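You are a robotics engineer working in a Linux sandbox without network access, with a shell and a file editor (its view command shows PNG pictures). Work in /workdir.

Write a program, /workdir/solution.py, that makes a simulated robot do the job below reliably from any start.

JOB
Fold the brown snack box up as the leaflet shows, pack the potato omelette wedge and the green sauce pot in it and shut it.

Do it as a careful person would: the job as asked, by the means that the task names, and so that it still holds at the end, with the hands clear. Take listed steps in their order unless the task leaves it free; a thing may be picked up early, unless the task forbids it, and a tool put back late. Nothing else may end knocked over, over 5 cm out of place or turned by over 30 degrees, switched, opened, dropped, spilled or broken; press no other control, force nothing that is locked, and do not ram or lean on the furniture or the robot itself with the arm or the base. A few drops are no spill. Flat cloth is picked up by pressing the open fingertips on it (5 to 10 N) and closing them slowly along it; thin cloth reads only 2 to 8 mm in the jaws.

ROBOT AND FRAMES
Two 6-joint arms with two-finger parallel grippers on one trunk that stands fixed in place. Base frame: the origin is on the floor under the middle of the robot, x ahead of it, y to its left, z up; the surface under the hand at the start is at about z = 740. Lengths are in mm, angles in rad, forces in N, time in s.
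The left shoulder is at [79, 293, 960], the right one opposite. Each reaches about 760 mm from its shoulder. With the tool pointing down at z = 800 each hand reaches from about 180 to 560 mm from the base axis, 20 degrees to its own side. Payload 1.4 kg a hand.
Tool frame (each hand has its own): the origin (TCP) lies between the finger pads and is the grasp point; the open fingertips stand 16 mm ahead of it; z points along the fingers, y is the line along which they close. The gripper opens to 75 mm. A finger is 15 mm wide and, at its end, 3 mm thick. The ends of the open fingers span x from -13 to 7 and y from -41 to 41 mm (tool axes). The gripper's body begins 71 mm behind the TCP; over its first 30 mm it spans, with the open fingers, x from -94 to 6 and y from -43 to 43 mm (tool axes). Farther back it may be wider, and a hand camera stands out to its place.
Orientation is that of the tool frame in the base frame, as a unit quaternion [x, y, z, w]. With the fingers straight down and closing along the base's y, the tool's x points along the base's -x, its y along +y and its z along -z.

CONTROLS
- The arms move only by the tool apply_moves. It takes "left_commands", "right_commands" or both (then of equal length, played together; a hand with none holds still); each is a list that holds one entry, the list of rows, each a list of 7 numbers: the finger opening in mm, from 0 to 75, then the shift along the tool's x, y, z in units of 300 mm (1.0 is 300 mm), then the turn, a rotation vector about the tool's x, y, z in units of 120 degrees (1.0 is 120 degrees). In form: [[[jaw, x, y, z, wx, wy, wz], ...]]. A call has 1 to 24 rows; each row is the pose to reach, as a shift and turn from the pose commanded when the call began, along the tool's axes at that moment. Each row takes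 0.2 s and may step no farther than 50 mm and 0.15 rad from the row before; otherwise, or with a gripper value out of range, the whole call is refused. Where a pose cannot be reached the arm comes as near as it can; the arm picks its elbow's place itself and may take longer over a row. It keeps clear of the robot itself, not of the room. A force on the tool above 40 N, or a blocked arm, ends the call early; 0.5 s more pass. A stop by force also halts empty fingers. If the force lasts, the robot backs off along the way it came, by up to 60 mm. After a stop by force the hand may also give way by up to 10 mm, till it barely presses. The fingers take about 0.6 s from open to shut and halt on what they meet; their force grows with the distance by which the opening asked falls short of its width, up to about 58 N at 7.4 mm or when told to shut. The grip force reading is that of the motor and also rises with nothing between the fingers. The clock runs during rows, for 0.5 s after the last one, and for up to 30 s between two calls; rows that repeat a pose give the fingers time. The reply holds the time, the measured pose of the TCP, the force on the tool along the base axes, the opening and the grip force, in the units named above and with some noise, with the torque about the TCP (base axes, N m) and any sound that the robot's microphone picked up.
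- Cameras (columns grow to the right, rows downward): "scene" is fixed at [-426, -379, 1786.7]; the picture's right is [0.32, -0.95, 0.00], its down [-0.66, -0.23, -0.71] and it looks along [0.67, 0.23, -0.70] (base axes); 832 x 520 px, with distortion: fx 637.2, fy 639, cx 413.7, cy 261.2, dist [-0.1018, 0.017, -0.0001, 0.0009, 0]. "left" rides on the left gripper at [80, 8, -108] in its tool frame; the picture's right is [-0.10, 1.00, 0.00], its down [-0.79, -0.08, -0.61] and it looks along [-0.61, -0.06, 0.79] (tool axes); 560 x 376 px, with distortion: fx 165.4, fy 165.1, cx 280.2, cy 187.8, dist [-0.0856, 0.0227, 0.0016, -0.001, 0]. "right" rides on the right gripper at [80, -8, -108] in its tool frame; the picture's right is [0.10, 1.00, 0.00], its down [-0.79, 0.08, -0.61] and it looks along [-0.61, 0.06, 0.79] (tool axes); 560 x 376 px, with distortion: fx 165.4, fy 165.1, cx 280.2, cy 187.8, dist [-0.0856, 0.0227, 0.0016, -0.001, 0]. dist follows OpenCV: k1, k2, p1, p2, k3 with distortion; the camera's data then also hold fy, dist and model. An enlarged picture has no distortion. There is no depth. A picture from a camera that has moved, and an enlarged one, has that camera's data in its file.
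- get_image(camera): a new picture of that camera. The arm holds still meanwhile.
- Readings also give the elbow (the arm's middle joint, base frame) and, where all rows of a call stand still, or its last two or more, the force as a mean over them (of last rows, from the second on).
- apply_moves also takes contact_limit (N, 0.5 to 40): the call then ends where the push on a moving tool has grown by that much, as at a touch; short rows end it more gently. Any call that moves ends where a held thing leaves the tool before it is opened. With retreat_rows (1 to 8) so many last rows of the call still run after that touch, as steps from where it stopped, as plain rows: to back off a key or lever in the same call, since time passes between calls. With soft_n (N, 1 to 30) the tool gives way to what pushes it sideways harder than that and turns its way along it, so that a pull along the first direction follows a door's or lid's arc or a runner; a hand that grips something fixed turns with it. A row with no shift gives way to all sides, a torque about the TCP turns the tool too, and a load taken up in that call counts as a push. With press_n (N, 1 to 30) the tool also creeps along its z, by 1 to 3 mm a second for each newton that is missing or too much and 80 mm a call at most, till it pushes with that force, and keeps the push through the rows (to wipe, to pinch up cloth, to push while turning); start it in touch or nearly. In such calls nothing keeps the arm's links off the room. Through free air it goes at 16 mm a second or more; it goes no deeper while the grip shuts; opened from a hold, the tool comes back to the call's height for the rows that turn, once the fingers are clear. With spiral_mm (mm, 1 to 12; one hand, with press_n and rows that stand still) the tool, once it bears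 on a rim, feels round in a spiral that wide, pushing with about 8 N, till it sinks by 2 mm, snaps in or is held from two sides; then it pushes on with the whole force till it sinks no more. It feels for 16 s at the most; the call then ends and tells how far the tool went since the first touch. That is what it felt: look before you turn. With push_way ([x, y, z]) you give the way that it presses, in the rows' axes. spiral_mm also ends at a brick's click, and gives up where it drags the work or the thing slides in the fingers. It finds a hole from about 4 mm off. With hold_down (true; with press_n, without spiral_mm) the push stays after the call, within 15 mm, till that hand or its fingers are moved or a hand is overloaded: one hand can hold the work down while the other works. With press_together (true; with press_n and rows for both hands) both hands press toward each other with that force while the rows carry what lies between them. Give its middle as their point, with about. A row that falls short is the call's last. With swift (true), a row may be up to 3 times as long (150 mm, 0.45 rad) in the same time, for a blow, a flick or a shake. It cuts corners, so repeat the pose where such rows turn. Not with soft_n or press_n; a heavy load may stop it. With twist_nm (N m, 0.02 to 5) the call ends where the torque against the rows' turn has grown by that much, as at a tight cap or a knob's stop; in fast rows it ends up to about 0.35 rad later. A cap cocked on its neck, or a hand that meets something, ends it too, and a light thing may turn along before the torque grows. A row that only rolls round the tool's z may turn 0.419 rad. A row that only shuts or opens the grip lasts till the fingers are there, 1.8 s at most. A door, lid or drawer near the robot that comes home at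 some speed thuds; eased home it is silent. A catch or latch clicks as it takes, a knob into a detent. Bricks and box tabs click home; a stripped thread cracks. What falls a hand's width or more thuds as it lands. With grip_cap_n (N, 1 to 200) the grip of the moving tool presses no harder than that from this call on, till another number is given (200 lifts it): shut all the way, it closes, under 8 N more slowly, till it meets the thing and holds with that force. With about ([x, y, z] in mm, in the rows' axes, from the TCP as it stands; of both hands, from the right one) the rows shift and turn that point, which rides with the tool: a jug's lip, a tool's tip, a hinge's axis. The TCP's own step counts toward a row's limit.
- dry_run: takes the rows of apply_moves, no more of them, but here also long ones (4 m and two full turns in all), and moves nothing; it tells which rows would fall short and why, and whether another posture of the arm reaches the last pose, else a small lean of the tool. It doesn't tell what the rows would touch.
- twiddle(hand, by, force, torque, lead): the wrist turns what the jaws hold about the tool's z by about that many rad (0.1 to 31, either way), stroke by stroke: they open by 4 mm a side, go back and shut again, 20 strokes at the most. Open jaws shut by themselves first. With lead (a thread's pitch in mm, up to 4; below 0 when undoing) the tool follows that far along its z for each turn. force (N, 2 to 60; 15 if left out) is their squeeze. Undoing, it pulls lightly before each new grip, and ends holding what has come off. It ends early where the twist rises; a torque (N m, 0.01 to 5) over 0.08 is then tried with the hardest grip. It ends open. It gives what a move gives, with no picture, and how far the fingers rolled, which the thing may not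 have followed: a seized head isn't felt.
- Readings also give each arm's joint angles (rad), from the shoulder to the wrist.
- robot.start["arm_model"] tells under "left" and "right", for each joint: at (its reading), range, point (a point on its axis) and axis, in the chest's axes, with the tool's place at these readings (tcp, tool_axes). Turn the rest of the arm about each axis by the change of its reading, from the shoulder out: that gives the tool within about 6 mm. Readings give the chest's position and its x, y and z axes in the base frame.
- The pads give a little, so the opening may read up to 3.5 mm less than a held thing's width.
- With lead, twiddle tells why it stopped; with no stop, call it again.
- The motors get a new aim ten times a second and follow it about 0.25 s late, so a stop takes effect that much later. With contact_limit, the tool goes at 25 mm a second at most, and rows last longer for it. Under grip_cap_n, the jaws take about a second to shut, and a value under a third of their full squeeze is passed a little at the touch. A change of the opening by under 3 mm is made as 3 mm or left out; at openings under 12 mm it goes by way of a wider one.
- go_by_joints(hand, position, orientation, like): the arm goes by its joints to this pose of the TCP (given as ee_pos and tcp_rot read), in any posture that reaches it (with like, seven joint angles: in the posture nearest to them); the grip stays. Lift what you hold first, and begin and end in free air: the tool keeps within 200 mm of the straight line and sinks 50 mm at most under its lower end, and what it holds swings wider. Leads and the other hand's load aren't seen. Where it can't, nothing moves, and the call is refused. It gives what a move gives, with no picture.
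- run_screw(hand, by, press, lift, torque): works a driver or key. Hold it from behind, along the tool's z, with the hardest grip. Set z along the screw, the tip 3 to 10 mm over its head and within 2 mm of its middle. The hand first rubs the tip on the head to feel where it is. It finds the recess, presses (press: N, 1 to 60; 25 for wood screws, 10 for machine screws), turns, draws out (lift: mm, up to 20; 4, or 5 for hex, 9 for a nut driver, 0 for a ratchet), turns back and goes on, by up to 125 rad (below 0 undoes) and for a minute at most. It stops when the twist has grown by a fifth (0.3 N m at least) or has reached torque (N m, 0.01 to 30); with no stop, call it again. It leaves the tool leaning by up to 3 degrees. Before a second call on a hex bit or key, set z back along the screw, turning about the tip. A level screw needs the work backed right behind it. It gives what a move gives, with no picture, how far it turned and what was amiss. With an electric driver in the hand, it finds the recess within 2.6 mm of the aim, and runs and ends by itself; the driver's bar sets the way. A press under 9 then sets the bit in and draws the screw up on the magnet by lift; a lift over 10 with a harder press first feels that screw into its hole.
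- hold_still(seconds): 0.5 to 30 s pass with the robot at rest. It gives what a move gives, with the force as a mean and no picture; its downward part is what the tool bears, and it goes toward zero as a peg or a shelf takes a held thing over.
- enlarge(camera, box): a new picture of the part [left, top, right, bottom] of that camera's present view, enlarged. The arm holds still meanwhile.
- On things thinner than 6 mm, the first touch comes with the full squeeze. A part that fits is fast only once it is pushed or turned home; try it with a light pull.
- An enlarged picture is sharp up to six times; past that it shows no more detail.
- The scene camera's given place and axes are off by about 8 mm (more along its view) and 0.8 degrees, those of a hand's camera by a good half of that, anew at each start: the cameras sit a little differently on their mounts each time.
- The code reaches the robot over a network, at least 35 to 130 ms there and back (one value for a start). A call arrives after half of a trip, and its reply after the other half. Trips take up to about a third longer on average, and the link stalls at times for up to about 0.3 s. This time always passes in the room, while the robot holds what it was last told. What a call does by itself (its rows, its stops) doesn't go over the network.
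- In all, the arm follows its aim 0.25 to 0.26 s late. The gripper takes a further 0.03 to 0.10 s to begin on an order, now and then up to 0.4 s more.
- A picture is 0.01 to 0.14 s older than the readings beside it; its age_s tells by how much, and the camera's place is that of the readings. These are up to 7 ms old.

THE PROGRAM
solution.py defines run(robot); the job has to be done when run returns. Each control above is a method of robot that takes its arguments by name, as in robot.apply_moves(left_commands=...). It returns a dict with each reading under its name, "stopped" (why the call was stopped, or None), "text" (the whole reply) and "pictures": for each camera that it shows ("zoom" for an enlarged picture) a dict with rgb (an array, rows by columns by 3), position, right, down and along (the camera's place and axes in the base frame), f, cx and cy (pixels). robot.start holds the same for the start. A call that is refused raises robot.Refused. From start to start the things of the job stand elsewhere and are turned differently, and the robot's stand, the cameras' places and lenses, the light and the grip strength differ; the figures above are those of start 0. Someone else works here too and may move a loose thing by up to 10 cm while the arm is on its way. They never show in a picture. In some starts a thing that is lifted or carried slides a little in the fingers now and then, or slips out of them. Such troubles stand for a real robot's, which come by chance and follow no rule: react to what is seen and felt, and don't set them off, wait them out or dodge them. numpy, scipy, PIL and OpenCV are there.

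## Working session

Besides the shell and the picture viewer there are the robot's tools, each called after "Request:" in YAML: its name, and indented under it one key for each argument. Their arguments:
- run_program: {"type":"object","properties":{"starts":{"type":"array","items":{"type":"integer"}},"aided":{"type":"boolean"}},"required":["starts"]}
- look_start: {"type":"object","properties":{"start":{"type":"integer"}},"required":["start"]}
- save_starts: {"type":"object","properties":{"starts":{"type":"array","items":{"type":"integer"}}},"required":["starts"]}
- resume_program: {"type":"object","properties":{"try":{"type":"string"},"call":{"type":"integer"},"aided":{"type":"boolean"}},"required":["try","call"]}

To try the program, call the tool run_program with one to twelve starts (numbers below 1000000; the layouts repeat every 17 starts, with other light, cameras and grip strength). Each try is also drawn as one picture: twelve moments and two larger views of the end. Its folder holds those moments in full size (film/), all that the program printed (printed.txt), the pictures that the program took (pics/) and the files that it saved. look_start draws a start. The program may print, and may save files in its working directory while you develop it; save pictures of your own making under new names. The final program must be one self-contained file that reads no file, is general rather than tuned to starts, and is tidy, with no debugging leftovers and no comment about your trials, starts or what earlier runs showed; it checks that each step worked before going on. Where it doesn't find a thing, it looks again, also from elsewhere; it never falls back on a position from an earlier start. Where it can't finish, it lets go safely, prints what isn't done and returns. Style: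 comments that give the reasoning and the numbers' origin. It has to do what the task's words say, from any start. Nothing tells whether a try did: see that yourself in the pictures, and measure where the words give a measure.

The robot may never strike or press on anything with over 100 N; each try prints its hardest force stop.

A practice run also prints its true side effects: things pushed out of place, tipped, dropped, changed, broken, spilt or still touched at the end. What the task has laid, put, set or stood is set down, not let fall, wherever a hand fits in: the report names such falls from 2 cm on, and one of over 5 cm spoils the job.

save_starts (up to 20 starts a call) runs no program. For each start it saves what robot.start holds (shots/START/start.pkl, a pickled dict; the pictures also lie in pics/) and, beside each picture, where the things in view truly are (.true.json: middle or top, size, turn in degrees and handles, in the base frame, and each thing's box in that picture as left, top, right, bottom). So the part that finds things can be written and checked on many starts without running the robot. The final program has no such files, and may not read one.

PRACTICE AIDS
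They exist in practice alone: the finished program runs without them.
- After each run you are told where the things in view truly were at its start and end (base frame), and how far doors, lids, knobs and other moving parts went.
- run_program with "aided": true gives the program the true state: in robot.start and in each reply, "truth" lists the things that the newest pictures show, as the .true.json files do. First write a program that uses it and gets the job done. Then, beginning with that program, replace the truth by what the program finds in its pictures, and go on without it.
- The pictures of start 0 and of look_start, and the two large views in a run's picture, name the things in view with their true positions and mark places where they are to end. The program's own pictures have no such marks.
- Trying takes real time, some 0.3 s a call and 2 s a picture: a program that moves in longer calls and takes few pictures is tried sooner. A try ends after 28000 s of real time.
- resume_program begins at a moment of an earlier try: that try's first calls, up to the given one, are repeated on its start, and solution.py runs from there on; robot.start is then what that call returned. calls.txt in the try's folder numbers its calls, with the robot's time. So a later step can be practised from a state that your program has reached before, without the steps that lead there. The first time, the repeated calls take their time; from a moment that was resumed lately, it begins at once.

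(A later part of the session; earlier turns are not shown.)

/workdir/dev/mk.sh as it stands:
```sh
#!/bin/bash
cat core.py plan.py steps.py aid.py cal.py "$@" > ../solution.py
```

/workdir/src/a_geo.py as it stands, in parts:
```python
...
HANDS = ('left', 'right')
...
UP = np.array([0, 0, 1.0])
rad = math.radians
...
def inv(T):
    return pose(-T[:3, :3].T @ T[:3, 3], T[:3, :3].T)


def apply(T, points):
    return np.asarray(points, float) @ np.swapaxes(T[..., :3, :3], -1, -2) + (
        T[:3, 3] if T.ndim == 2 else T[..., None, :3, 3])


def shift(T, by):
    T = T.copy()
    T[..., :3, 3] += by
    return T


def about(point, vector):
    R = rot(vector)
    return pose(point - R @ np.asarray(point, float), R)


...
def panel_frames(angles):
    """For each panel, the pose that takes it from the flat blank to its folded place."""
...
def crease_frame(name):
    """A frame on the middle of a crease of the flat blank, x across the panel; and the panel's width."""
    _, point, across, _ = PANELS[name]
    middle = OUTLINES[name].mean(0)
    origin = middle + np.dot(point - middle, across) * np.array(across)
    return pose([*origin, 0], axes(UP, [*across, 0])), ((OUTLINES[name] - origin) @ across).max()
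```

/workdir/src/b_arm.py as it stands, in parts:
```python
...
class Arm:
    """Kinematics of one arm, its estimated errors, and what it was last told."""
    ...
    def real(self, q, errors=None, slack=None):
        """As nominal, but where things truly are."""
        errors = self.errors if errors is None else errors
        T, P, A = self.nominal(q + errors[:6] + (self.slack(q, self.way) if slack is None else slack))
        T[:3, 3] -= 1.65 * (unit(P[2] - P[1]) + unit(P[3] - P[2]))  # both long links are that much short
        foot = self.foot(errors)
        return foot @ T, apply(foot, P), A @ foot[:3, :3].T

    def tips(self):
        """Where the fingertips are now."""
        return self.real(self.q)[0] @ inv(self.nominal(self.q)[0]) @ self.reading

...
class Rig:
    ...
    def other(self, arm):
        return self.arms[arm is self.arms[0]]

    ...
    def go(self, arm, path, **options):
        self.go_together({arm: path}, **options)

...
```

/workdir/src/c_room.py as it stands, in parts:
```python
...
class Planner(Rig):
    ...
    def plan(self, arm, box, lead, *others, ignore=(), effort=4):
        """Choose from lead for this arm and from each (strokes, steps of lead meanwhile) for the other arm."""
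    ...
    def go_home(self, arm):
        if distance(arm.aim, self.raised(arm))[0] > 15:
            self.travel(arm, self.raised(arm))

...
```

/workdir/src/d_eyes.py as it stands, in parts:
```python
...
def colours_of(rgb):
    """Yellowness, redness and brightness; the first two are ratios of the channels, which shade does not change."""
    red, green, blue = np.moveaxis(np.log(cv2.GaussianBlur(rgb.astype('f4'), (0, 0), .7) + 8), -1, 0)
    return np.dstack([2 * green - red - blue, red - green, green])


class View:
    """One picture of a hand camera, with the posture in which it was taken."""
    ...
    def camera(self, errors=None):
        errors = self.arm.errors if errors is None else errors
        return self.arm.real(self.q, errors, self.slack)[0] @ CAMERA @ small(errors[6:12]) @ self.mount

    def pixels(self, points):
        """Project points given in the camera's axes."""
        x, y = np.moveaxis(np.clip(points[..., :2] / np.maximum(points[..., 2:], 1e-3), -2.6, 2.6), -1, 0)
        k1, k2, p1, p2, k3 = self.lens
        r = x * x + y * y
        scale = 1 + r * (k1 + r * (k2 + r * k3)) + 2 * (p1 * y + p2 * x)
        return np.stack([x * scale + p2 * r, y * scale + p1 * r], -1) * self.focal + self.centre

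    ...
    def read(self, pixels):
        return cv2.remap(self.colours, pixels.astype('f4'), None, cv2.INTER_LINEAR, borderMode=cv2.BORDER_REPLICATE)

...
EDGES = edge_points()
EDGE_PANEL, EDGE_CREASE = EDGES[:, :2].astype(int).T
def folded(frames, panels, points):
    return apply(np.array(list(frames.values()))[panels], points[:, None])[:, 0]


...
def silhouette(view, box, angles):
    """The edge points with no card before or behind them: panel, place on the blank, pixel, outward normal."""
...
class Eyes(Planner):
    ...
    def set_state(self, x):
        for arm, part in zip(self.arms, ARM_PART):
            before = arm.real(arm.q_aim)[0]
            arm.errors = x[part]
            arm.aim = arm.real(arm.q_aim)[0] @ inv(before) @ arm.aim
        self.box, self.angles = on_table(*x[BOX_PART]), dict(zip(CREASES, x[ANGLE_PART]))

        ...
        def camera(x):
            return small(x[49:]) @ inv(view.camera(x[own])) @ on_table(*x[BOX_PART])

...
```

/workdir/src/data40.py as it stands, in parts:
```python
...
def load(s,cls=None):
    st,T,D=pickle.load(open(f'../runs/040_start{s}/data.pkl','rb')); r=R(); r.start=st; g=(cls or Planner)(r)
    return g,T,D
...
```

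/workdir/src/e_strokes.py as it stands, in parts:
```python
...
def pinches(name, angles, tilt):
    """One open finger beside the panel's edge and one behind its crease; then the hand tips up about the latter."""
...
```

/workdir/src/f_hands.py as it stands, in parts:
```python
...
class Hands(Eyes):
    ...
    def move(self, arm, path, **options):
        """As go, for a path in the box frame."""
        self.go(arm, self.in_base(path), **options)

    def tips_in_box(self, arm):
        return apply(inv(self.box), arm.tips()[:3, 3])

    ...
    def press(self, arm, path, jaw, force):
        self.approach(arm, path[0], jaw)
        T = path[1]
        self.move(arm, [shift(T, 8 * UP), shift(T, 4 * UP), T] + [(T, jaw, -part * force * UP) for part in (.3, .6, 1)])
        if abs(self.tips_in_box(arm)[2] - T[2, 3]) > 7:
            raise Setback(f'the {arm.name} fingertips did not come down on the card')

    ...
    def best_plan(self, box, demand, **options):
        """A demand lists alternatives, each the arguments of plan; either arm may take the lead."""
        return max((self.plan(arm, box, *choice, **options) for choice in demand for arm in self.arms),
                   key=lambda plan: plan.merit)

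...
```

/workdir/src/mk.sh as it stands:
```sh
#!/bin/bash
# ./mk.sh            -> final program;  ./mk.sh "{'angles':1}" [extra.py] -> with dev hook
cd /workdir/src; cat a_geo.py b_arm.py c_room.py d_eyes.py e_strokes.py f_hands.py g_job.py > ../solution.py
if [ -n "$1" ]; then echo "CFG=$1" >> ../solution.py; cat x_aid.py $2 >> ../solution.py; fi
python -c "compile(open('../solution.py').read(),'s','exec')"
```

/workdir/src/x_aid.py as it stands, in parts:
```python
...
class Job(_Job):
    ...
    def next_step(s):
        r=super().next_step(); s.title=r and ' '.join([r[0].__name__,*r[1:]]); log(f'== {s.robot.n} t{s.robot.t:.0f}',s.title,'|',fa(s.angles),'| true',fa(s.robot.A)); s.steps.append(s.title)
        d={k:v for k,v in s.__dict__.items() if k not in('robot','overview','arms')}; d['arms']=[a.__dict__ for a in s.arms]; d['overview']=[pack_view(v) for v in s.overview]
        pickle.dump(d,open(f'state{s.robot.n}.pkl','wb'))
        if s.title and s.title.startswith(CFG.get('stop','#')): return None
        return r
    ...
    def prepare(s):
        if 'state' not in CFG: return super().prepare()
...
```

```bash
cd /workdir/dev; grep -n "def " steps.py | cut -c1-110 | tr '\n' ';'; grep -n "def drag" -A17 steps.py | cut -c1-280; grep -n "def pinch" -A24 steps.py | cut -c1-280
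```

```text
2:def level(leans=(0,15,28,40),rolls=24):;6:def lean(R): return np.degrees(np.arccos(np.clip(-R[...,2,2],-1,1)));7:def shift(T,d):;9:def low(R,jaw=0):;12:def outline(T,jaw):;16:def to_touch(T,jaw,name,F,d):;21:def crease(n):;26:    def way(s,v): return s.B[:3,:3]@np.asarray(v,float);27:    def clear(s,h):;29:    def holds(s,spots):;32:    def press(s,h,T,force=14,jaw=60):;34:    def release(s,h,up=75):;36:    def drag(s,h,goal):;41:    def pinch_paths(s,n,top,tilt):;48:    def pinch(s,h,n,tilt=2.3):;58:    def pair(s,h,T,jaw,cost,angs,touch,H,hjaw=50,what='',htouch=()):;70:    def flat_pose(s,n,y,R,k):;74:    def sweep(s,h,W,force,parts=4):;78:    def fold(s,h,n,y,spots,peak=159,wait=7):;88:    def ear_pose(s,n,R,k):;91:    def ear(s,h,n,peak=150):;103:    def front_path(s,flip,side):;114:    def front(s,h):;127:    def lid_pose(s,R,b,l,u=90,x=0):;131:    def tip_holds(s,spots):;134:    def raise_paths(s,b,l):;138:    def raise_lid(s,h):;156:    def front_grips(s):;159:    def hook_paths(s,ang):;165:    def lean_back(s,h):;170:    def pack(s,h,n,I,spots,width,grip):;184:    def flap_pose(s,R,l,f):;187:    def shut(s,h):;36:    def drag(s,h,goal):
37-        T=s.holds([(0,0),(0,-30),(0,30)]); T=np.concatenate([T,(goal@inv(s.B)@T)[:,1:]],1)
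38-        i,m=s.choose(h,T[:,:2],75,cost=lean(T[:,0])*.1-4*np.minimum(s.margin(h,T[:,1:],75,B=s.B@pose(UP*999)),0),)
39-        s.press(h,T[i,1],14,75); F=unit(T[i,2,:3,3]-T[i,1,:3,3])*5-UP*14
40-        s.go({h:[(T[i,1],75,F),(T[i,2],75,F),(T[i,2],75,F),(T[i,2],75,-UP*10)]},step=12,turn=.05); s.release(h)
41-    def pinch_paths(s,n,top,tilt):
42-        C,L=crease(n); out=[]
43-        for y in(0,-25,25):
44-            for flip in(1,-1):
45-                R=rv([0,rad(tilt),0])@axes(-UP,[0,flip,0]); T=pose([L+3.5-37.5,y,.8],R)
46-                out.append([shift(T,UP*75),T]+[about([L-66,y,0],[0,-rad(k),0])@T for k in(top/2,top+3)])
47-        return s.B@C@np.array(out)
48-    def pinch(s,h,n,tilt=2.3):
49-        a=s.arm[h]; C,L=crease(n); C=s.B@C
50-        for top in(40,34,28,22):
51-            T=s.pinch_paths(n,top,tilt); i,m=s.choose(h,T,75,cost=np.repeat([0,1,1],2),touch=(n,))
52-            if m>-4: break
53-        T=T[i,1]; s.press(h,T,17,75); a.jaw=44; s.go({h:[(T,44,-UP*17)]},hold=4,grip_cap_n=7); w=a.opening
41:    def pinch_paths(s,n,top,tilt):
42-        C,L=crease(n); out=[]
43-        for y in(0,-25,25):
44-            for flip in(1,-1):
45-                R=rv([0,rad(tilt),0])@axes(-UP,[0,flip,0]); T=pose([L+3.5-37.5,y,.8],R)
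46-                out.append([shift(T,UP*75),T]+[about([L-66,y,0],[0,-rad(k),0])@T for k in(top/2,top+3)])
47-        return s.B@C@np.array(out)
48:    def pinch(s,h,n,tilt=2.3):
49-        a=s.arm[h]; C,L=crease(n); C=s.B@C
50-        for top in(40,34,28,22):
51-            T=s.pinch_paths(n,top,tilt); i,m=s.choose(h,T,75,cost=np.repeat([0,1,1],2),touch=(n,))
52-            if m>-4: break
53-        T=T[i,1]; s.press(h,T,17,75); a.jaw=44; s.go({h:[(T,44,-UP*17)]},hold=4,grip_cap_n=7); w=a.opening
54-        T=shift(T,C[:3,0]*(C[:3,0]@(a.true()-T)[:3,3])); p=T[:3,3]-C[:3,0]*w/2
55-        s.go({h:[(about(p,-C[:3,1]*rad(k))@T,44,-UP*np.interp(k,[8,25],[17,12])) for k in(*range(1,9),10,12,*np.arange(top+3,13,-3)[::-1])]},hold=3); print(w,end=' '); show(s,h,s.B,'lifted'); ok=a.opening>48
56-        T=a.des; a.jaw=min(a.opening+7,75); s.go({h:[(T,None,-UP*8),(T,None,-UP*3),T,shift(T,UP*6),shift(T,UP*50)]},grip_cap_n=200,hold=0)
57-        return ok,w
58-    def pair(s,h,T,jaw,cost,angs,touch,H,hjaw=50,what='',htouch=()):
59-        """a stroke for the hand h and a hold for the other that leave each other the most room"""
60-        o=s.other(h); best=None; m=s.margin(h,T,jaw,angs=angs,touch=touch,rival=None); score=np.minimum(m,15)+4*np.minimum(m,0)-cost
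61-        mh=np.min([s.margin(o.name,H,hjaw,rival=None,touch=htouch)]+[s.margin(o.name,H[:,1:],hjaw,angs=[k],rival=None,touch=htouch) for k in angs[1:]],0); sh=np.minimum(mh,15)+4*np.minimum(mh,0)-lean(H[:,0])*.1
62-        J=np.argsort(-sh)[:250]; Y=spheres(o,H[J,-1],hjaw)[2]
63-        for i in np.argsort(-score)[:25]:
64-            c=apart(spheres(s.arm[h],T[i],jaw)[2][:,None],Y).min(0)
65-            v=score[i]+sh[J]+.5*np.minimum(c,25)+4*np.minimum(c,0); j=v.argmax()
66-            if best is None or v[j]>best[0]: best=v[j],i,J[j],(m[i],mh[J[j]],c[j])
67-        _,i,j,m=best; f=lambda T:f"z{(s.B[:3,:3].T@T[:3,2]).round(1).tolist()} x{(s.B[:3,:3].T@T[:3,0]).round(1).tolist()} p{app(inv(s.B),T[:3,3]).round()}"
68-        print(what,h,f(T[i,-1]),'hold',f(H[j,-1]),np.round(m),{k:round(v[0]) for k,v in s.margin(h,T[i:i+1],jaw,angs=angs,touch=touch,rival=None,parts=True).items() if v[0]<15})
69-        return i,H[j,1]
70-    def flat_pose(s,n,y,R,k):
71-        C,L=crease(n); u=np.array([cosd(k),0,sind(k)]); bite=np.interp(k,[15,55,90],[8,10,15]); P=np.array([0,y,.8])+L*u-bite*(UP if k<80 else u)
72-        P=app(C,P)+0*R[...,0]; P[...,2]=np.maximum(P[...,2],2+low(R)); d=C[:3,:3]@([1,0,0] if k<115 else [sind(k),0,-cosd(k)])
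```

View /workdir/runs/042_start15/film.png

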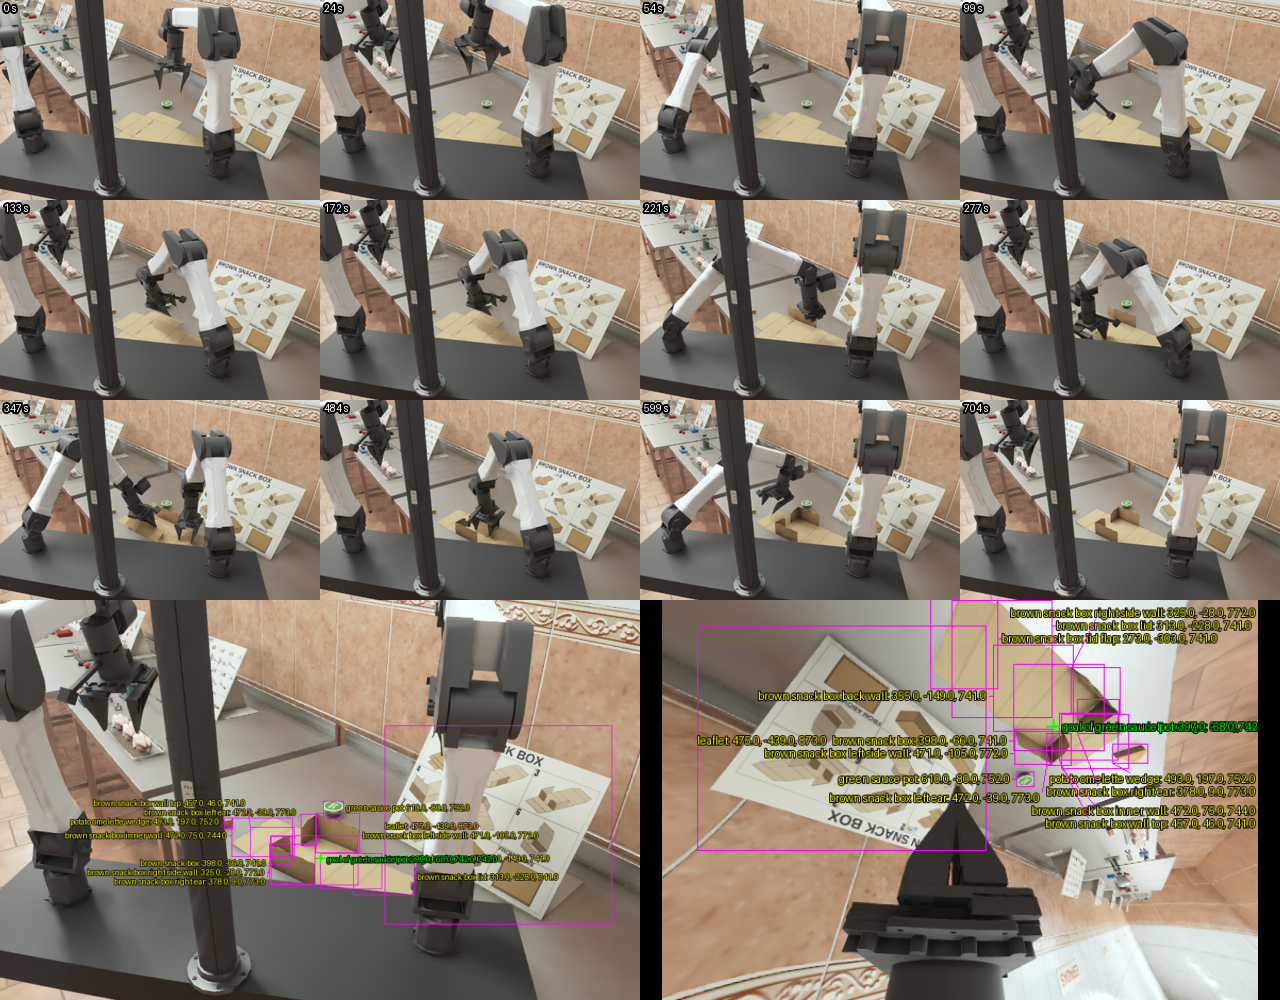

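```bash
cd /workdir/src; cat > x_pinch.py <<'E'
def pinch_test(s,name,tilt=2.3,cap=7,F=(17,12),top=30,piv=0,hold=4,ks=None,gap=0):
    r=s.robot; plan=s.best_plan(s.box,[(pinches(name,s.angles,2.3),)]); arm,(path,),(out,hinge)=plan.arm,plan.paths,crease_frame(name)[0].T[:2,:3]
    s.go_home(s.other(arm)); ang=lambda:r.A[name]+(r.A['top'] if name=='inner' else 0); a0=ang()
    T=shift(about(path[1][:3,3],hinge*rad(tilt-2.3))@path[1],out*gap); s.press(arm,[path[0],T],75,F[0]); C=inv(crease_frame(name)[0]); W=crease_frame(name)[1]
    def st(tag):
        X=C@inv(s.box)@arm.tips(); d=X[:3,1]*np.sign(X[0,1]); b=r.T['box']['centre']; i,o=X[:3,3]-d*arm.opening/2,X[:3,3]+d*arm.opening/2
        return f"{tag} hand {math.degrees(math.asin(d[2])):.1f} ang {ang():.1f} jaw {arm.opening:.1f} G {r.last[arm.name+'_gripper_force']:.1f} in {i[0]:.1f},{i[2]:.1f} out {o[0]-W:.1f},{o[2]:.1f} box {(np.array(b)-b0)@s.box[:3,:3]@out:.0f}"
    b0=np.array(r.T['box']['centre']); L=[st('dn')]
    arm.jaw=44; s.move(arm,[(T,44,-F[0]*UP)],hold=hold,grip_cap_n=cap); width=arm.opening; L.append(st('sq')); peak=0
    T=shift(T,out*(out@(s.tips_in_box(arm)-T[:3,3])))
    for k in ks or range(3,top+1,3):
        s.move(arm,[(about(T[:3,3]-out*(width/2-piv),-hinge*rad(j))@T,44,-UP*np.interp(j,[8,25],F)) for j in(k-2,k-1,k)],hold=0); L.append(st(f'k{k}')); peak=max(peak,ang())
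        if arm.opening<48: break
    T=arm.aim; arm.jaw=min(arm.opening+7,75); s.go(arm,[(T,arm.jaw,-8*UP),(T,arm.jaw,-3*UP),T,shift(T,6*UP),shift(T,50*UP)],hold=0,grip_cap_n=200)
    print(f'PINCH {name} {arm.name[0]} x{path[1][:2,0].round()} tilt {tilt} cap {cap} F {F} w {width:.0f} from {a0:.1f} peak {peak:.1f} k {k} end {arm.opening-7:.0f} rest {ang():.1f}',*L,sep='\n   ',file=PL,flush=True)
    s.angles={**s.angles,**r.A}
PL=open('pinch.txt','w')
def finish(s):
    s.prepare()
    for name in('wall+','wall-'):
        for kw in(dict(),dict(tilt=3),dict(tilt=3,cap=12,F=(22,22))): pinch_test(s,name,**kw)
E
./mk.sh "{'state':'/workdir/runs/042_start15/state60.pkl'}" x_pinch.py
```

```text
(no output)
```

Request:
resume_program:
  try: "042_start15"
  call: 60
  aided: true

```text
start 15: the program ran to its end; ended at 253 s after 82 calls; force stops 0; side effects: none; picture: runs/043_start15/film.png
truly, at the start (base frame, mm): brown snack box middle [378.0, -58.0, 741.0], turned 154.0 degrees; potato omelette wedge middle [493.0, 197.0, 752.0], turned 100.0 degrees; brown snack box inside top [377.0, -59.0, 742.0], turned 154.0 degrees; green sauce pot middle [610.0, -80.0, 752.0], turned 157.0 degrees; brown snack box back wall middle [336.0, -142.0, 741.0], turned to -0.0 degrees (shut 90.0, open 0.0); brown snack box lid middle [297.0, -222.0, 741.0], turned to -0.0 degrees (shut 90.0, open 0.0); brown snack box right side wall middle [277.0, -9.0, 741.0], turned to -0.0 degrees (shut 90.0, open 0.0); brown snack box left side wall middle [478.0, -108.0, 741.0], turned to -0.0 degrees (shut 90.0, open 0.0); brown snack box lid flap middle [259.0, -298.0, 741.0], turned to 0.0 degrees (shut 90.0, open 0.0); brown snack box front wall middle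 [419.0, 25.0, 741.0], turned to -0.0 degrees (shut 90.0, open 0.0); brown snack box right ear middle [317.0, 71.0, 741.0], turned to -0.0 degrees (shut 90.0, open 0.0); brown snack box wall top middle [434.0, 55.0, 741.0], turned to -0.0 degrees (shut 90.0, open 0.0); brown snack box left ear middle [517.0, -28.0, 741.0], turned to -0.0 degrees (shut 90.0, open 0.0); brown snack box inner wall middle [448.0, 85.0, 741.0], turned to -0.0 degrees (shut 90.0, open 0.0); leaflet middle [475.0, -439.0, 873.0], turned -132.0 degrees
truly, at the end (base frame, mm): brown snack box middle [371.0, -51.0, 741.0], turned 154.0 degrees; potato omelette wedge middle [493.0, 197.0, 752.0], turned 100.0 degrees; brown snack box inside top [371.0, -52.0, 742.0], turned 154.0 degrees; green sauce pot middle [610.0, -80.0, 752.0], turned 157.0 degrees; brown snack box right side wall middle [271.0, -2.0, 748.0], turned to 12.8 degrees (shut 90.0, open 0.0); brown snack box right ear middle [311.0, 78.0, 748.0], turned to 0.0 degrees (shut 90.0, open 0.0); brown snack box front wall middle [412.0, 33.0, 741.0], turned to 0.0 degrees (shut 90.0, open 0.0); brown snack box back wall middle [330.0, -135.0, 741.0], turned to 0.0 degrees (shut 90.0, open 0.0); brown snack box wall top middle [427.0, 63.0, 741.0], turned to 0.0 degrees (shut 90.0, open 0.0); brown snack box inner wall middle [441.0, 93.0, 741.0], turned to 0.0 degrees (shut 90.0, open 0.0); brown snack box lid middle [291.0, -215.0, 741.0], turned to -0.0 degrees (shut 90.0, open 0.0); brown snack box left side wall middle [471.0, -100.0, 748.0], turned to 13.9 degrees (shut 90.0, open 0.0); brown snack box left ear middle [510.0, -19.0, 748.0], turned to -0.0 degrees (shut 90.0, open 0.0)
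truly, parts that move: brown snack box back wall turns from 90 (shut) to 0 (open) degrees: -0 at the start, -0 to -0 on the way, 0 at the end; brown snack box lid turns from 90 (shut) to 0 (open) degrees: -0 at the start, -0 to -0 on the way, -0 at the end; brown snack box right side wall turns from 90 (shut) to 0 (open) degrees: -0 at the start, -0 to 34.6 on the way, 12.8 at the end; brown snack box left side wall turns from 90 (shut) to 0 (open) degrees: -0 at the start, -0 to 36.3 on the way, 13.9 at the end; brown snack box lid flap turns from 90 (shut) to 0 (open) degrees: 0 at the start, 0 to 0 on the way, 0 at the end; brown snack box front wall turns from 90 (shut) to 0 (open) degrees: -0 at the start, -0 to -0 on the way, 0 at the end; brown snack box right ear turns from 90 (shut) to 0 (open) degrees: -0 at the start, -0 to -0 on the way, 0 at the end; brown snack box wall top turns from 90 (shut) to 0 (open) degrees: -0 at the start, -0 to -0 on the way, 0 at the end
t253 n142
```

```bash
cd /workdir/runs/043_start15; cat pinch.txt
```

```text
PINCH wall+ r x[ 0. -1.] tilt 2.3 cap 7 F (17, 12) w 67 from 0.0 peak 20.7 k 24 end 46 rest 4.7
   dn hand -2.4 ang 0.0 jaw 74.6 G 0.1 in -12.0,0.1 out 0.9,-3.0 box 0
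   sq hand -1.8 ang 0.0 jaw 67.1 G 4.9 in -5.8,-0.9 out -0.3,-3.0 box 0
   k3 hand -0.8 ang 1.4 jaw 67.1 G 5.0 in -6.7,-0.9 out -1.2,-1.7 box 0
   k6 hand 2.2 ang 4.8 jaw 67.1 G 4.3 in -7.2,-0.7 out -1.8,1.9 box 0
   k9 hand 5.2 ang 7.9 jaw 64.5 G 8.5 in -5.9,-0.6 out -3.2,5.3 box 0
   k12 hand 8.7 ang 11.6 jaw 64.5 G 8.0 in -6.4,-0.5 out -4.2,9.3 box 0
   k15 hand 11.1 ang 14.3 jaw 64.5 G 7.3 in -6.1,-0.4 out -4.5,12.0 box 0
   k18 hand 14.0 ang 17.4 jaw 64.2 G 6.5 in -6.5,-0.1 out -5.8,15.4 box 0
   k21 hand 17.2 ang 20.7 jaw 64.0 G 5.1 in -5.9,-0.5 out -6.3,18.4 box 0
   k24 hand 19.7 ang 5.0 jaw 46.3 G 0.0 in -2.6,-0.5 out -20.6,15.2 box -2
PINCH wall+ r x[ 0. -1.] tilt 3 cap 7 F (17, 12) w 65 from 4.7 peak 28.3 k 30 end 46 rest 8.5
   dn hand -2.5 ang 4.7 jaw 74.6 G 0.1 in -9.5,0.2 out 3.5,-3.1 box 0
   sq hand -1.8 ang 4.7 jaw 65.3 G 10.1 in -2.4,-1.1 out 1.3,-3.2 box 2
   k3 hand -1.1 ang 5.6 jaw 65.3 G 10.2 in -3.1,-0.8 out 0.6,-2.1 box 2
   k6 hand 1.5 ang 8.6 jaw 65.0 G 9.3 in -3.2,-0.8 out 0.2,0.9 box 2
   k9 hand 4.3 ang 11.8 jaw 65.0 G 8.0 in -3.6,-0.6 out -0.3,4.2 box 2
   k12 hand 7.6 ang 15.4 jaw 64.7 G 8.1 in -3.8,-0.6 out -1.3,8.0 box 2
   k15 hand 10.4 ang 18.6 jaw 64.7 G 7.3 in -4.1,-0.2 out -2.1,11.5 box 2
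   k18 hand 13.3 ang 21.7 jaw 64.5 G 6.2 in -4.0,-0.5 out -2.9,14.4 box 2
   k21 hand 16.4 ang 25.0 jaw 64.5 G 5.5 in -4.2,-0.3 out -3.9,17.9 box 2
   k24 hand 19.6 ang 28.3 jaw 64.2 G 4.5 in -3.7,-0.4 out -4.9,21.2 box 2
   k27 hand 22.2 ang 8.5 jaw 52.5 G 0.0 in -1.3,-0.2 out -14.3,19.6 box -0
   k30 hand 24.6 ang 8.5 jaw 45.5 G 0.0 in -0.2,-0.3 out -20.4,18.7 box -0
PINCH wall+ r x[ 0. -1.] tilt 3 cap 12 F (22, 22) w 62 from 8.5 peak 36.3 k 30 end 58 rest 13.9
   dn hand -2.6 ang 8.5 jaw 74.1 G 0.0 in -10.1,-0.1 out 2.3,-3.5 box 0
   sq hand -2.0 ang 8.5 jaw 61.6 G 13.2 in 0.3,-1.5 out 0.3,-3.7 box 3
   k3 hand -1.4 ang 9.4 jaw 61.4 G 12.9 in -0.1,-1.2 out -0.3,-2.7 box 3
   k6 hand 1.2 ang 12.1 jaw 61.4 G 12.3 in -0.5,-1.2 out -0.7,0.1 box 2
   k9 hand 4.1 ang 15.3 jaw 61.1 G 11.4 in -0.9,-1.0 out -1.5,3.4 box 2
   k12 hand 6.8 ang 18.1 jaw 61.1 G 10.5 in -1.3,-0.9 out -2.2,6.4 box 2
   k15 hand 10.0 ang 21.6 jaw 61.1 G 10.6 in -1.6,-1.2 out -3.0,9.5 box 2
   k18 hand 12.6 ang 24.4 jaw 60.8 G 9.7 in -1.9,-1.2 out -4.2,12.1 box 2
   k21 hand 16.0 ang 27.9 jaw 60.6 G 8.6 in -2.0,-1.1 out -5.3,15.6 box 2
   k24 hand 18.6 ang 30.7 jaw 60.6 G 8.2 in -2.0,-1.1 out -6.2,18.3 box 2
   k27 hand 21.6 ang 33.7 jaw 60.6 G 8.2 in -2.3,-1.3 out -7.5,21.0 box 2
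   k30 hand 24.9 ang 36.3 jaw 58.0 G 13.0 in -0.4,-1.0 out -9.4,23.5 box 2
PINCH wall- r x[-0. -1.] tilt 2.3 cap 7 F (17, 12) w 70 from 0.0 peak 7.6 k 12 end 44 rest 0.2
   dn hand -1.3 ang 0.0 jaw 74.6 G 0.1 in -7.9,-0.8 out 5.1,-2.5 box 0
   sq hand -1.4 ang 0.0 jaw 70.2 G 5.1 in -4.9,-0.4 out 3.7,-2.1 box 3
   k3 hand -0.9 ang 0.4 jaw 69.9 G 4.8 in -4.9,-0.7 out 3.4,-1.8 box 3
   k6 hand 1.9 ang 3.8 jaw 69.9 G 4.8 in -5.3,-0.8 out 2.9,1.5 box 3
   k9 hand 5.8 ang 7.6 jaw 65.3 G 13.3 in -2.6,-0.4 out 0.8,6.2 box 2
   k12 hand 7.7 ang 0.2 jaw 44.2 G 0.0 in 2.1,-0.3 out -15.7,5.6 box 2
PINCH wall- r x[-0. -1.] tilt 3 cap 7 F (17, 12) w 61 from 0.2 peak 27.5 k 30 end 58 rest 6.2
   dn hand -2.5 ang 0.2 jaw 74.6 G 0.1 in -8.5,1.3 out 4.4,-2.0 box 0
   sq hand -1.6 ang 0.1 jaw 60.8 G 4.9 in 3.6,-0.6 out 2.8,-2.3 box 3
   k3 hand -1.3 ang 0.3 jaw 60.6 G 5.2 in 3.5,-0.7 out 2.4,-2.1 box 3
   k6 hand 1.5 ang 3.0 jaw 60.6 G 4.7 in 3.5,-0.7 out 2.4,0.8 box 3
   k9 hand 4.6 ang 6.4 jaw 60.6 G 4.2 in 3.0,-0.6 out 1.8,4.3 box 3
   k12 hand 7.6 ang 9.3 jaw 58.8 G 10.8 in 4.2,-0.1 out 0.9,7.7 box 2
   k15 hand 10.4 ang 12.2 jaw 58.8 G 10.5 in 3.5,-0.2 out -0.3,10.4 box 2
   k18 hand 13.6 ang 15.4 jaw 58.8 G 11.0 in 3.2,0.0 out -1.2,13.9 box 2
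   k21 hand 16.6 ang 18.3 jaw 58.8 G 10.6 in 2.8,0.0 out -2.5,16.8 box 1
   k24 hand 19.7 ang 21.6 jaw 58.5 G 11.0 in 3.0,0.3 out -3.6,20.0 box 1
   k27 hand 22.4 ang 24.2 jaw 58.5 G 10.5 in 2.6,0.3 out -4.9,22.6 box 1
   k30 hand 25.7 ang 27.5 jaw 57.7 G 5.5 in 3.2,0.8 out -6.4,25.9 box 1
PINCH wall- r x[-0. -1.] tilt 3 cap 12 F (22, 22) w 65 from 6.2 peak 34.6 k 30 end 62 rest 12.8
   dn hand -1.8 ang 6.2 jaw 74.1 G 0.1 in -6.7,-0.0 out 5.8,-2.4 box 0
   sq hand -1.4 ang 6.2 jaw 65.0 G 9.2 in 0.3,-0.8 out 3.6,-2.4 box 4
   k3 hand -1.2 ang 6.2 jaw 65.0 G 9.3 in 0.2,-0.9 out 3.6,-2.3 box 4
   k6 hand 0.6 ang 8.4 jaw 65.0 G 8.7 in -0.2,-0.8 out 3.2,-0.1 box 4
   k9 hand 4.1 ang 12.2 jaw 65.0 G 7.8 in -0.9,-0.8 out 2.4,3.9 box 4
   k12 hand 7.1 ang 15.6 jaw 64.7 G 6.9 in -1.2,-0.7 out 1.4,7.2 box 4
   k15 hand 10.2 ang 19.1 jaw 64.5 G 13.4 in -1.6,-0.6 out 0.3,10.8 box 4
   k18 hand 12.7 ang 22.1 jaw 64.2 G 12.9 in -1.8,-0.8 out -0.8,13.3 box 4
   k21 hand 15.7 ang 25.5 jaw 64.2 G 11.8 in -2.4,-0.8 out -2.2,16.6 box 4
   k24 hand 18.8 ang 28.8 jaw 63.4 G 8.6 in -2.2,-0.6 out -3.7,19.8 box 4
   k27 hand 21.7 ang 31.9 jaw 63.2 G 7.3 in -2.3,-0.9 out -5.2,22.5 box 4
   k30 hand 24.7 ang 34.6 jaw 61.6 G 7.4 in -1.3,-0.7 out -7.0,25.1 box 4
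```

```bash
cd /workdir/src; cat > ld.py <<'E'
# offline access to a run's states and records
import sys,pickle,time,glob
for f in ('a_geo','b_arm','c_room','d_eyes','e_strokes','f_hands','g_job'): exec(compile(open(f'/workdir/src/{f}.py').read(),f+'.py','exec'))
np.set_printoptions(precision=1,suppress=True,linewidth=200)
def mkarms(ds):
    arms=[Arm.__new__(Arm) for _ in HANDS]
    for a,x in zip(arms,ds): a.__dict__.update(x)
    return arms
def unpack_view(d,arms):
    v=View.__new__(View); v.__dict__.update(d); v.arm=arms[d['arm']=='right']; v.rgb=cv2.imdecode(d['png'],1); v.colours=colours_of(v.rgb); return v
def state(run,n):
    d=pickle.load(open(f'/workdir/runs/{run}/state{n}.pkl','rb')); j=Job.__new__(Job); arms=mkarms(d['arms'])
    j.__dict__.update(d,arms=arms,overview=[unpack_view(v,arms) for v in d['overview']]); return j
def records(run): return pickle.load(open(f'/workdir/runs/{run}/rec.pkl','rb'))
def replay(armd,r):
    j=Job.__new__(Job); j.arms=mkarms(armd); j.things=dict(r.get('things',{})); j.set_state(r['x'].copy())
    if 'P' in r: j.spread=r['P'].copy()
    for a,c in zip(j.arms,r['card']): a.card=c
    return j,[unpack_view(v,j.arms) for v in r['views']]
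def draw(j,v,angles=None,scale=2):
    im=cv2.resize(np.clip(v.rgb*1.0,0,255).astype('u1')[...,::-1],None,fx=scale,fy=scale,interpolation=cv2.INTER_CUBIC); A=angles or j.angles
    P=apply(inv(v.camera())@j.box,folded(panel_frames(A),EDGE_PANEL,np.c_[EDGES[:,2:4],np.full(len(EDGES),.8)]))
    for p in v.pixels(P[P[:,2]>15]): cv2.circle(im,tuple(np.rint((p+.5)*scale).astype(int).tolist()),1,(255,0,0),-1)
    for p in silhouette(v,j.box,A)[2]: cv2.circle(im,tuple(np.rint((p+.5)*scale).astype(int).tolist()),1,(0,0,255),-1)
    return im
E
cat > t.py <<'E'
exec(open('ld.py').read())
armd,R=records('042_start15')
for r in R:
    if r['n'] in(131,192,201):
        j,V=replay(armd,r); v=V[0]; T=inv(j.box)@v.arm.real(v.q)[0]; print(r['n'],v.arm.name,T[:3],v.q)
ims=[]
for r in R:
    if r['n'] in(157,172,190,245):
        j,V=replay(armd,r); j.set_state(r['after']); ims.append(draw(j,V[0],r['A'])[100:620,200:920])
cv2.imwrite('/tmp/a.png',np.vstack([np.hstack(ims[:2]),np.hstack(ims[2:])]))
E
python t.py
```

```text
131 left [[  0.5   0.9   0.  -31.5]
 [  0.9  -0.5   0.   -2.8]
 [  0.   -0.   -1.   78.4]] [ 0.9  0.8  1.2  1.1  1.6 -1.6]
192 right [[ -1.   -0.    0.3  -3.7]
 [ -0.    1.    0.  -30.5]
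 [ -0.3  -0.   -1.   75.8]] [0.6 0.6 1.7 0.8 1.8 1. ]
201 right [[ -1.   -0.    0.3  -3.3]
 [ -0.    1.    0.  -30.3]
 [ -0.3  -0.   -1.   77.4]] [0.6 0.5 1.7 0.8 1.8 1. ]
```

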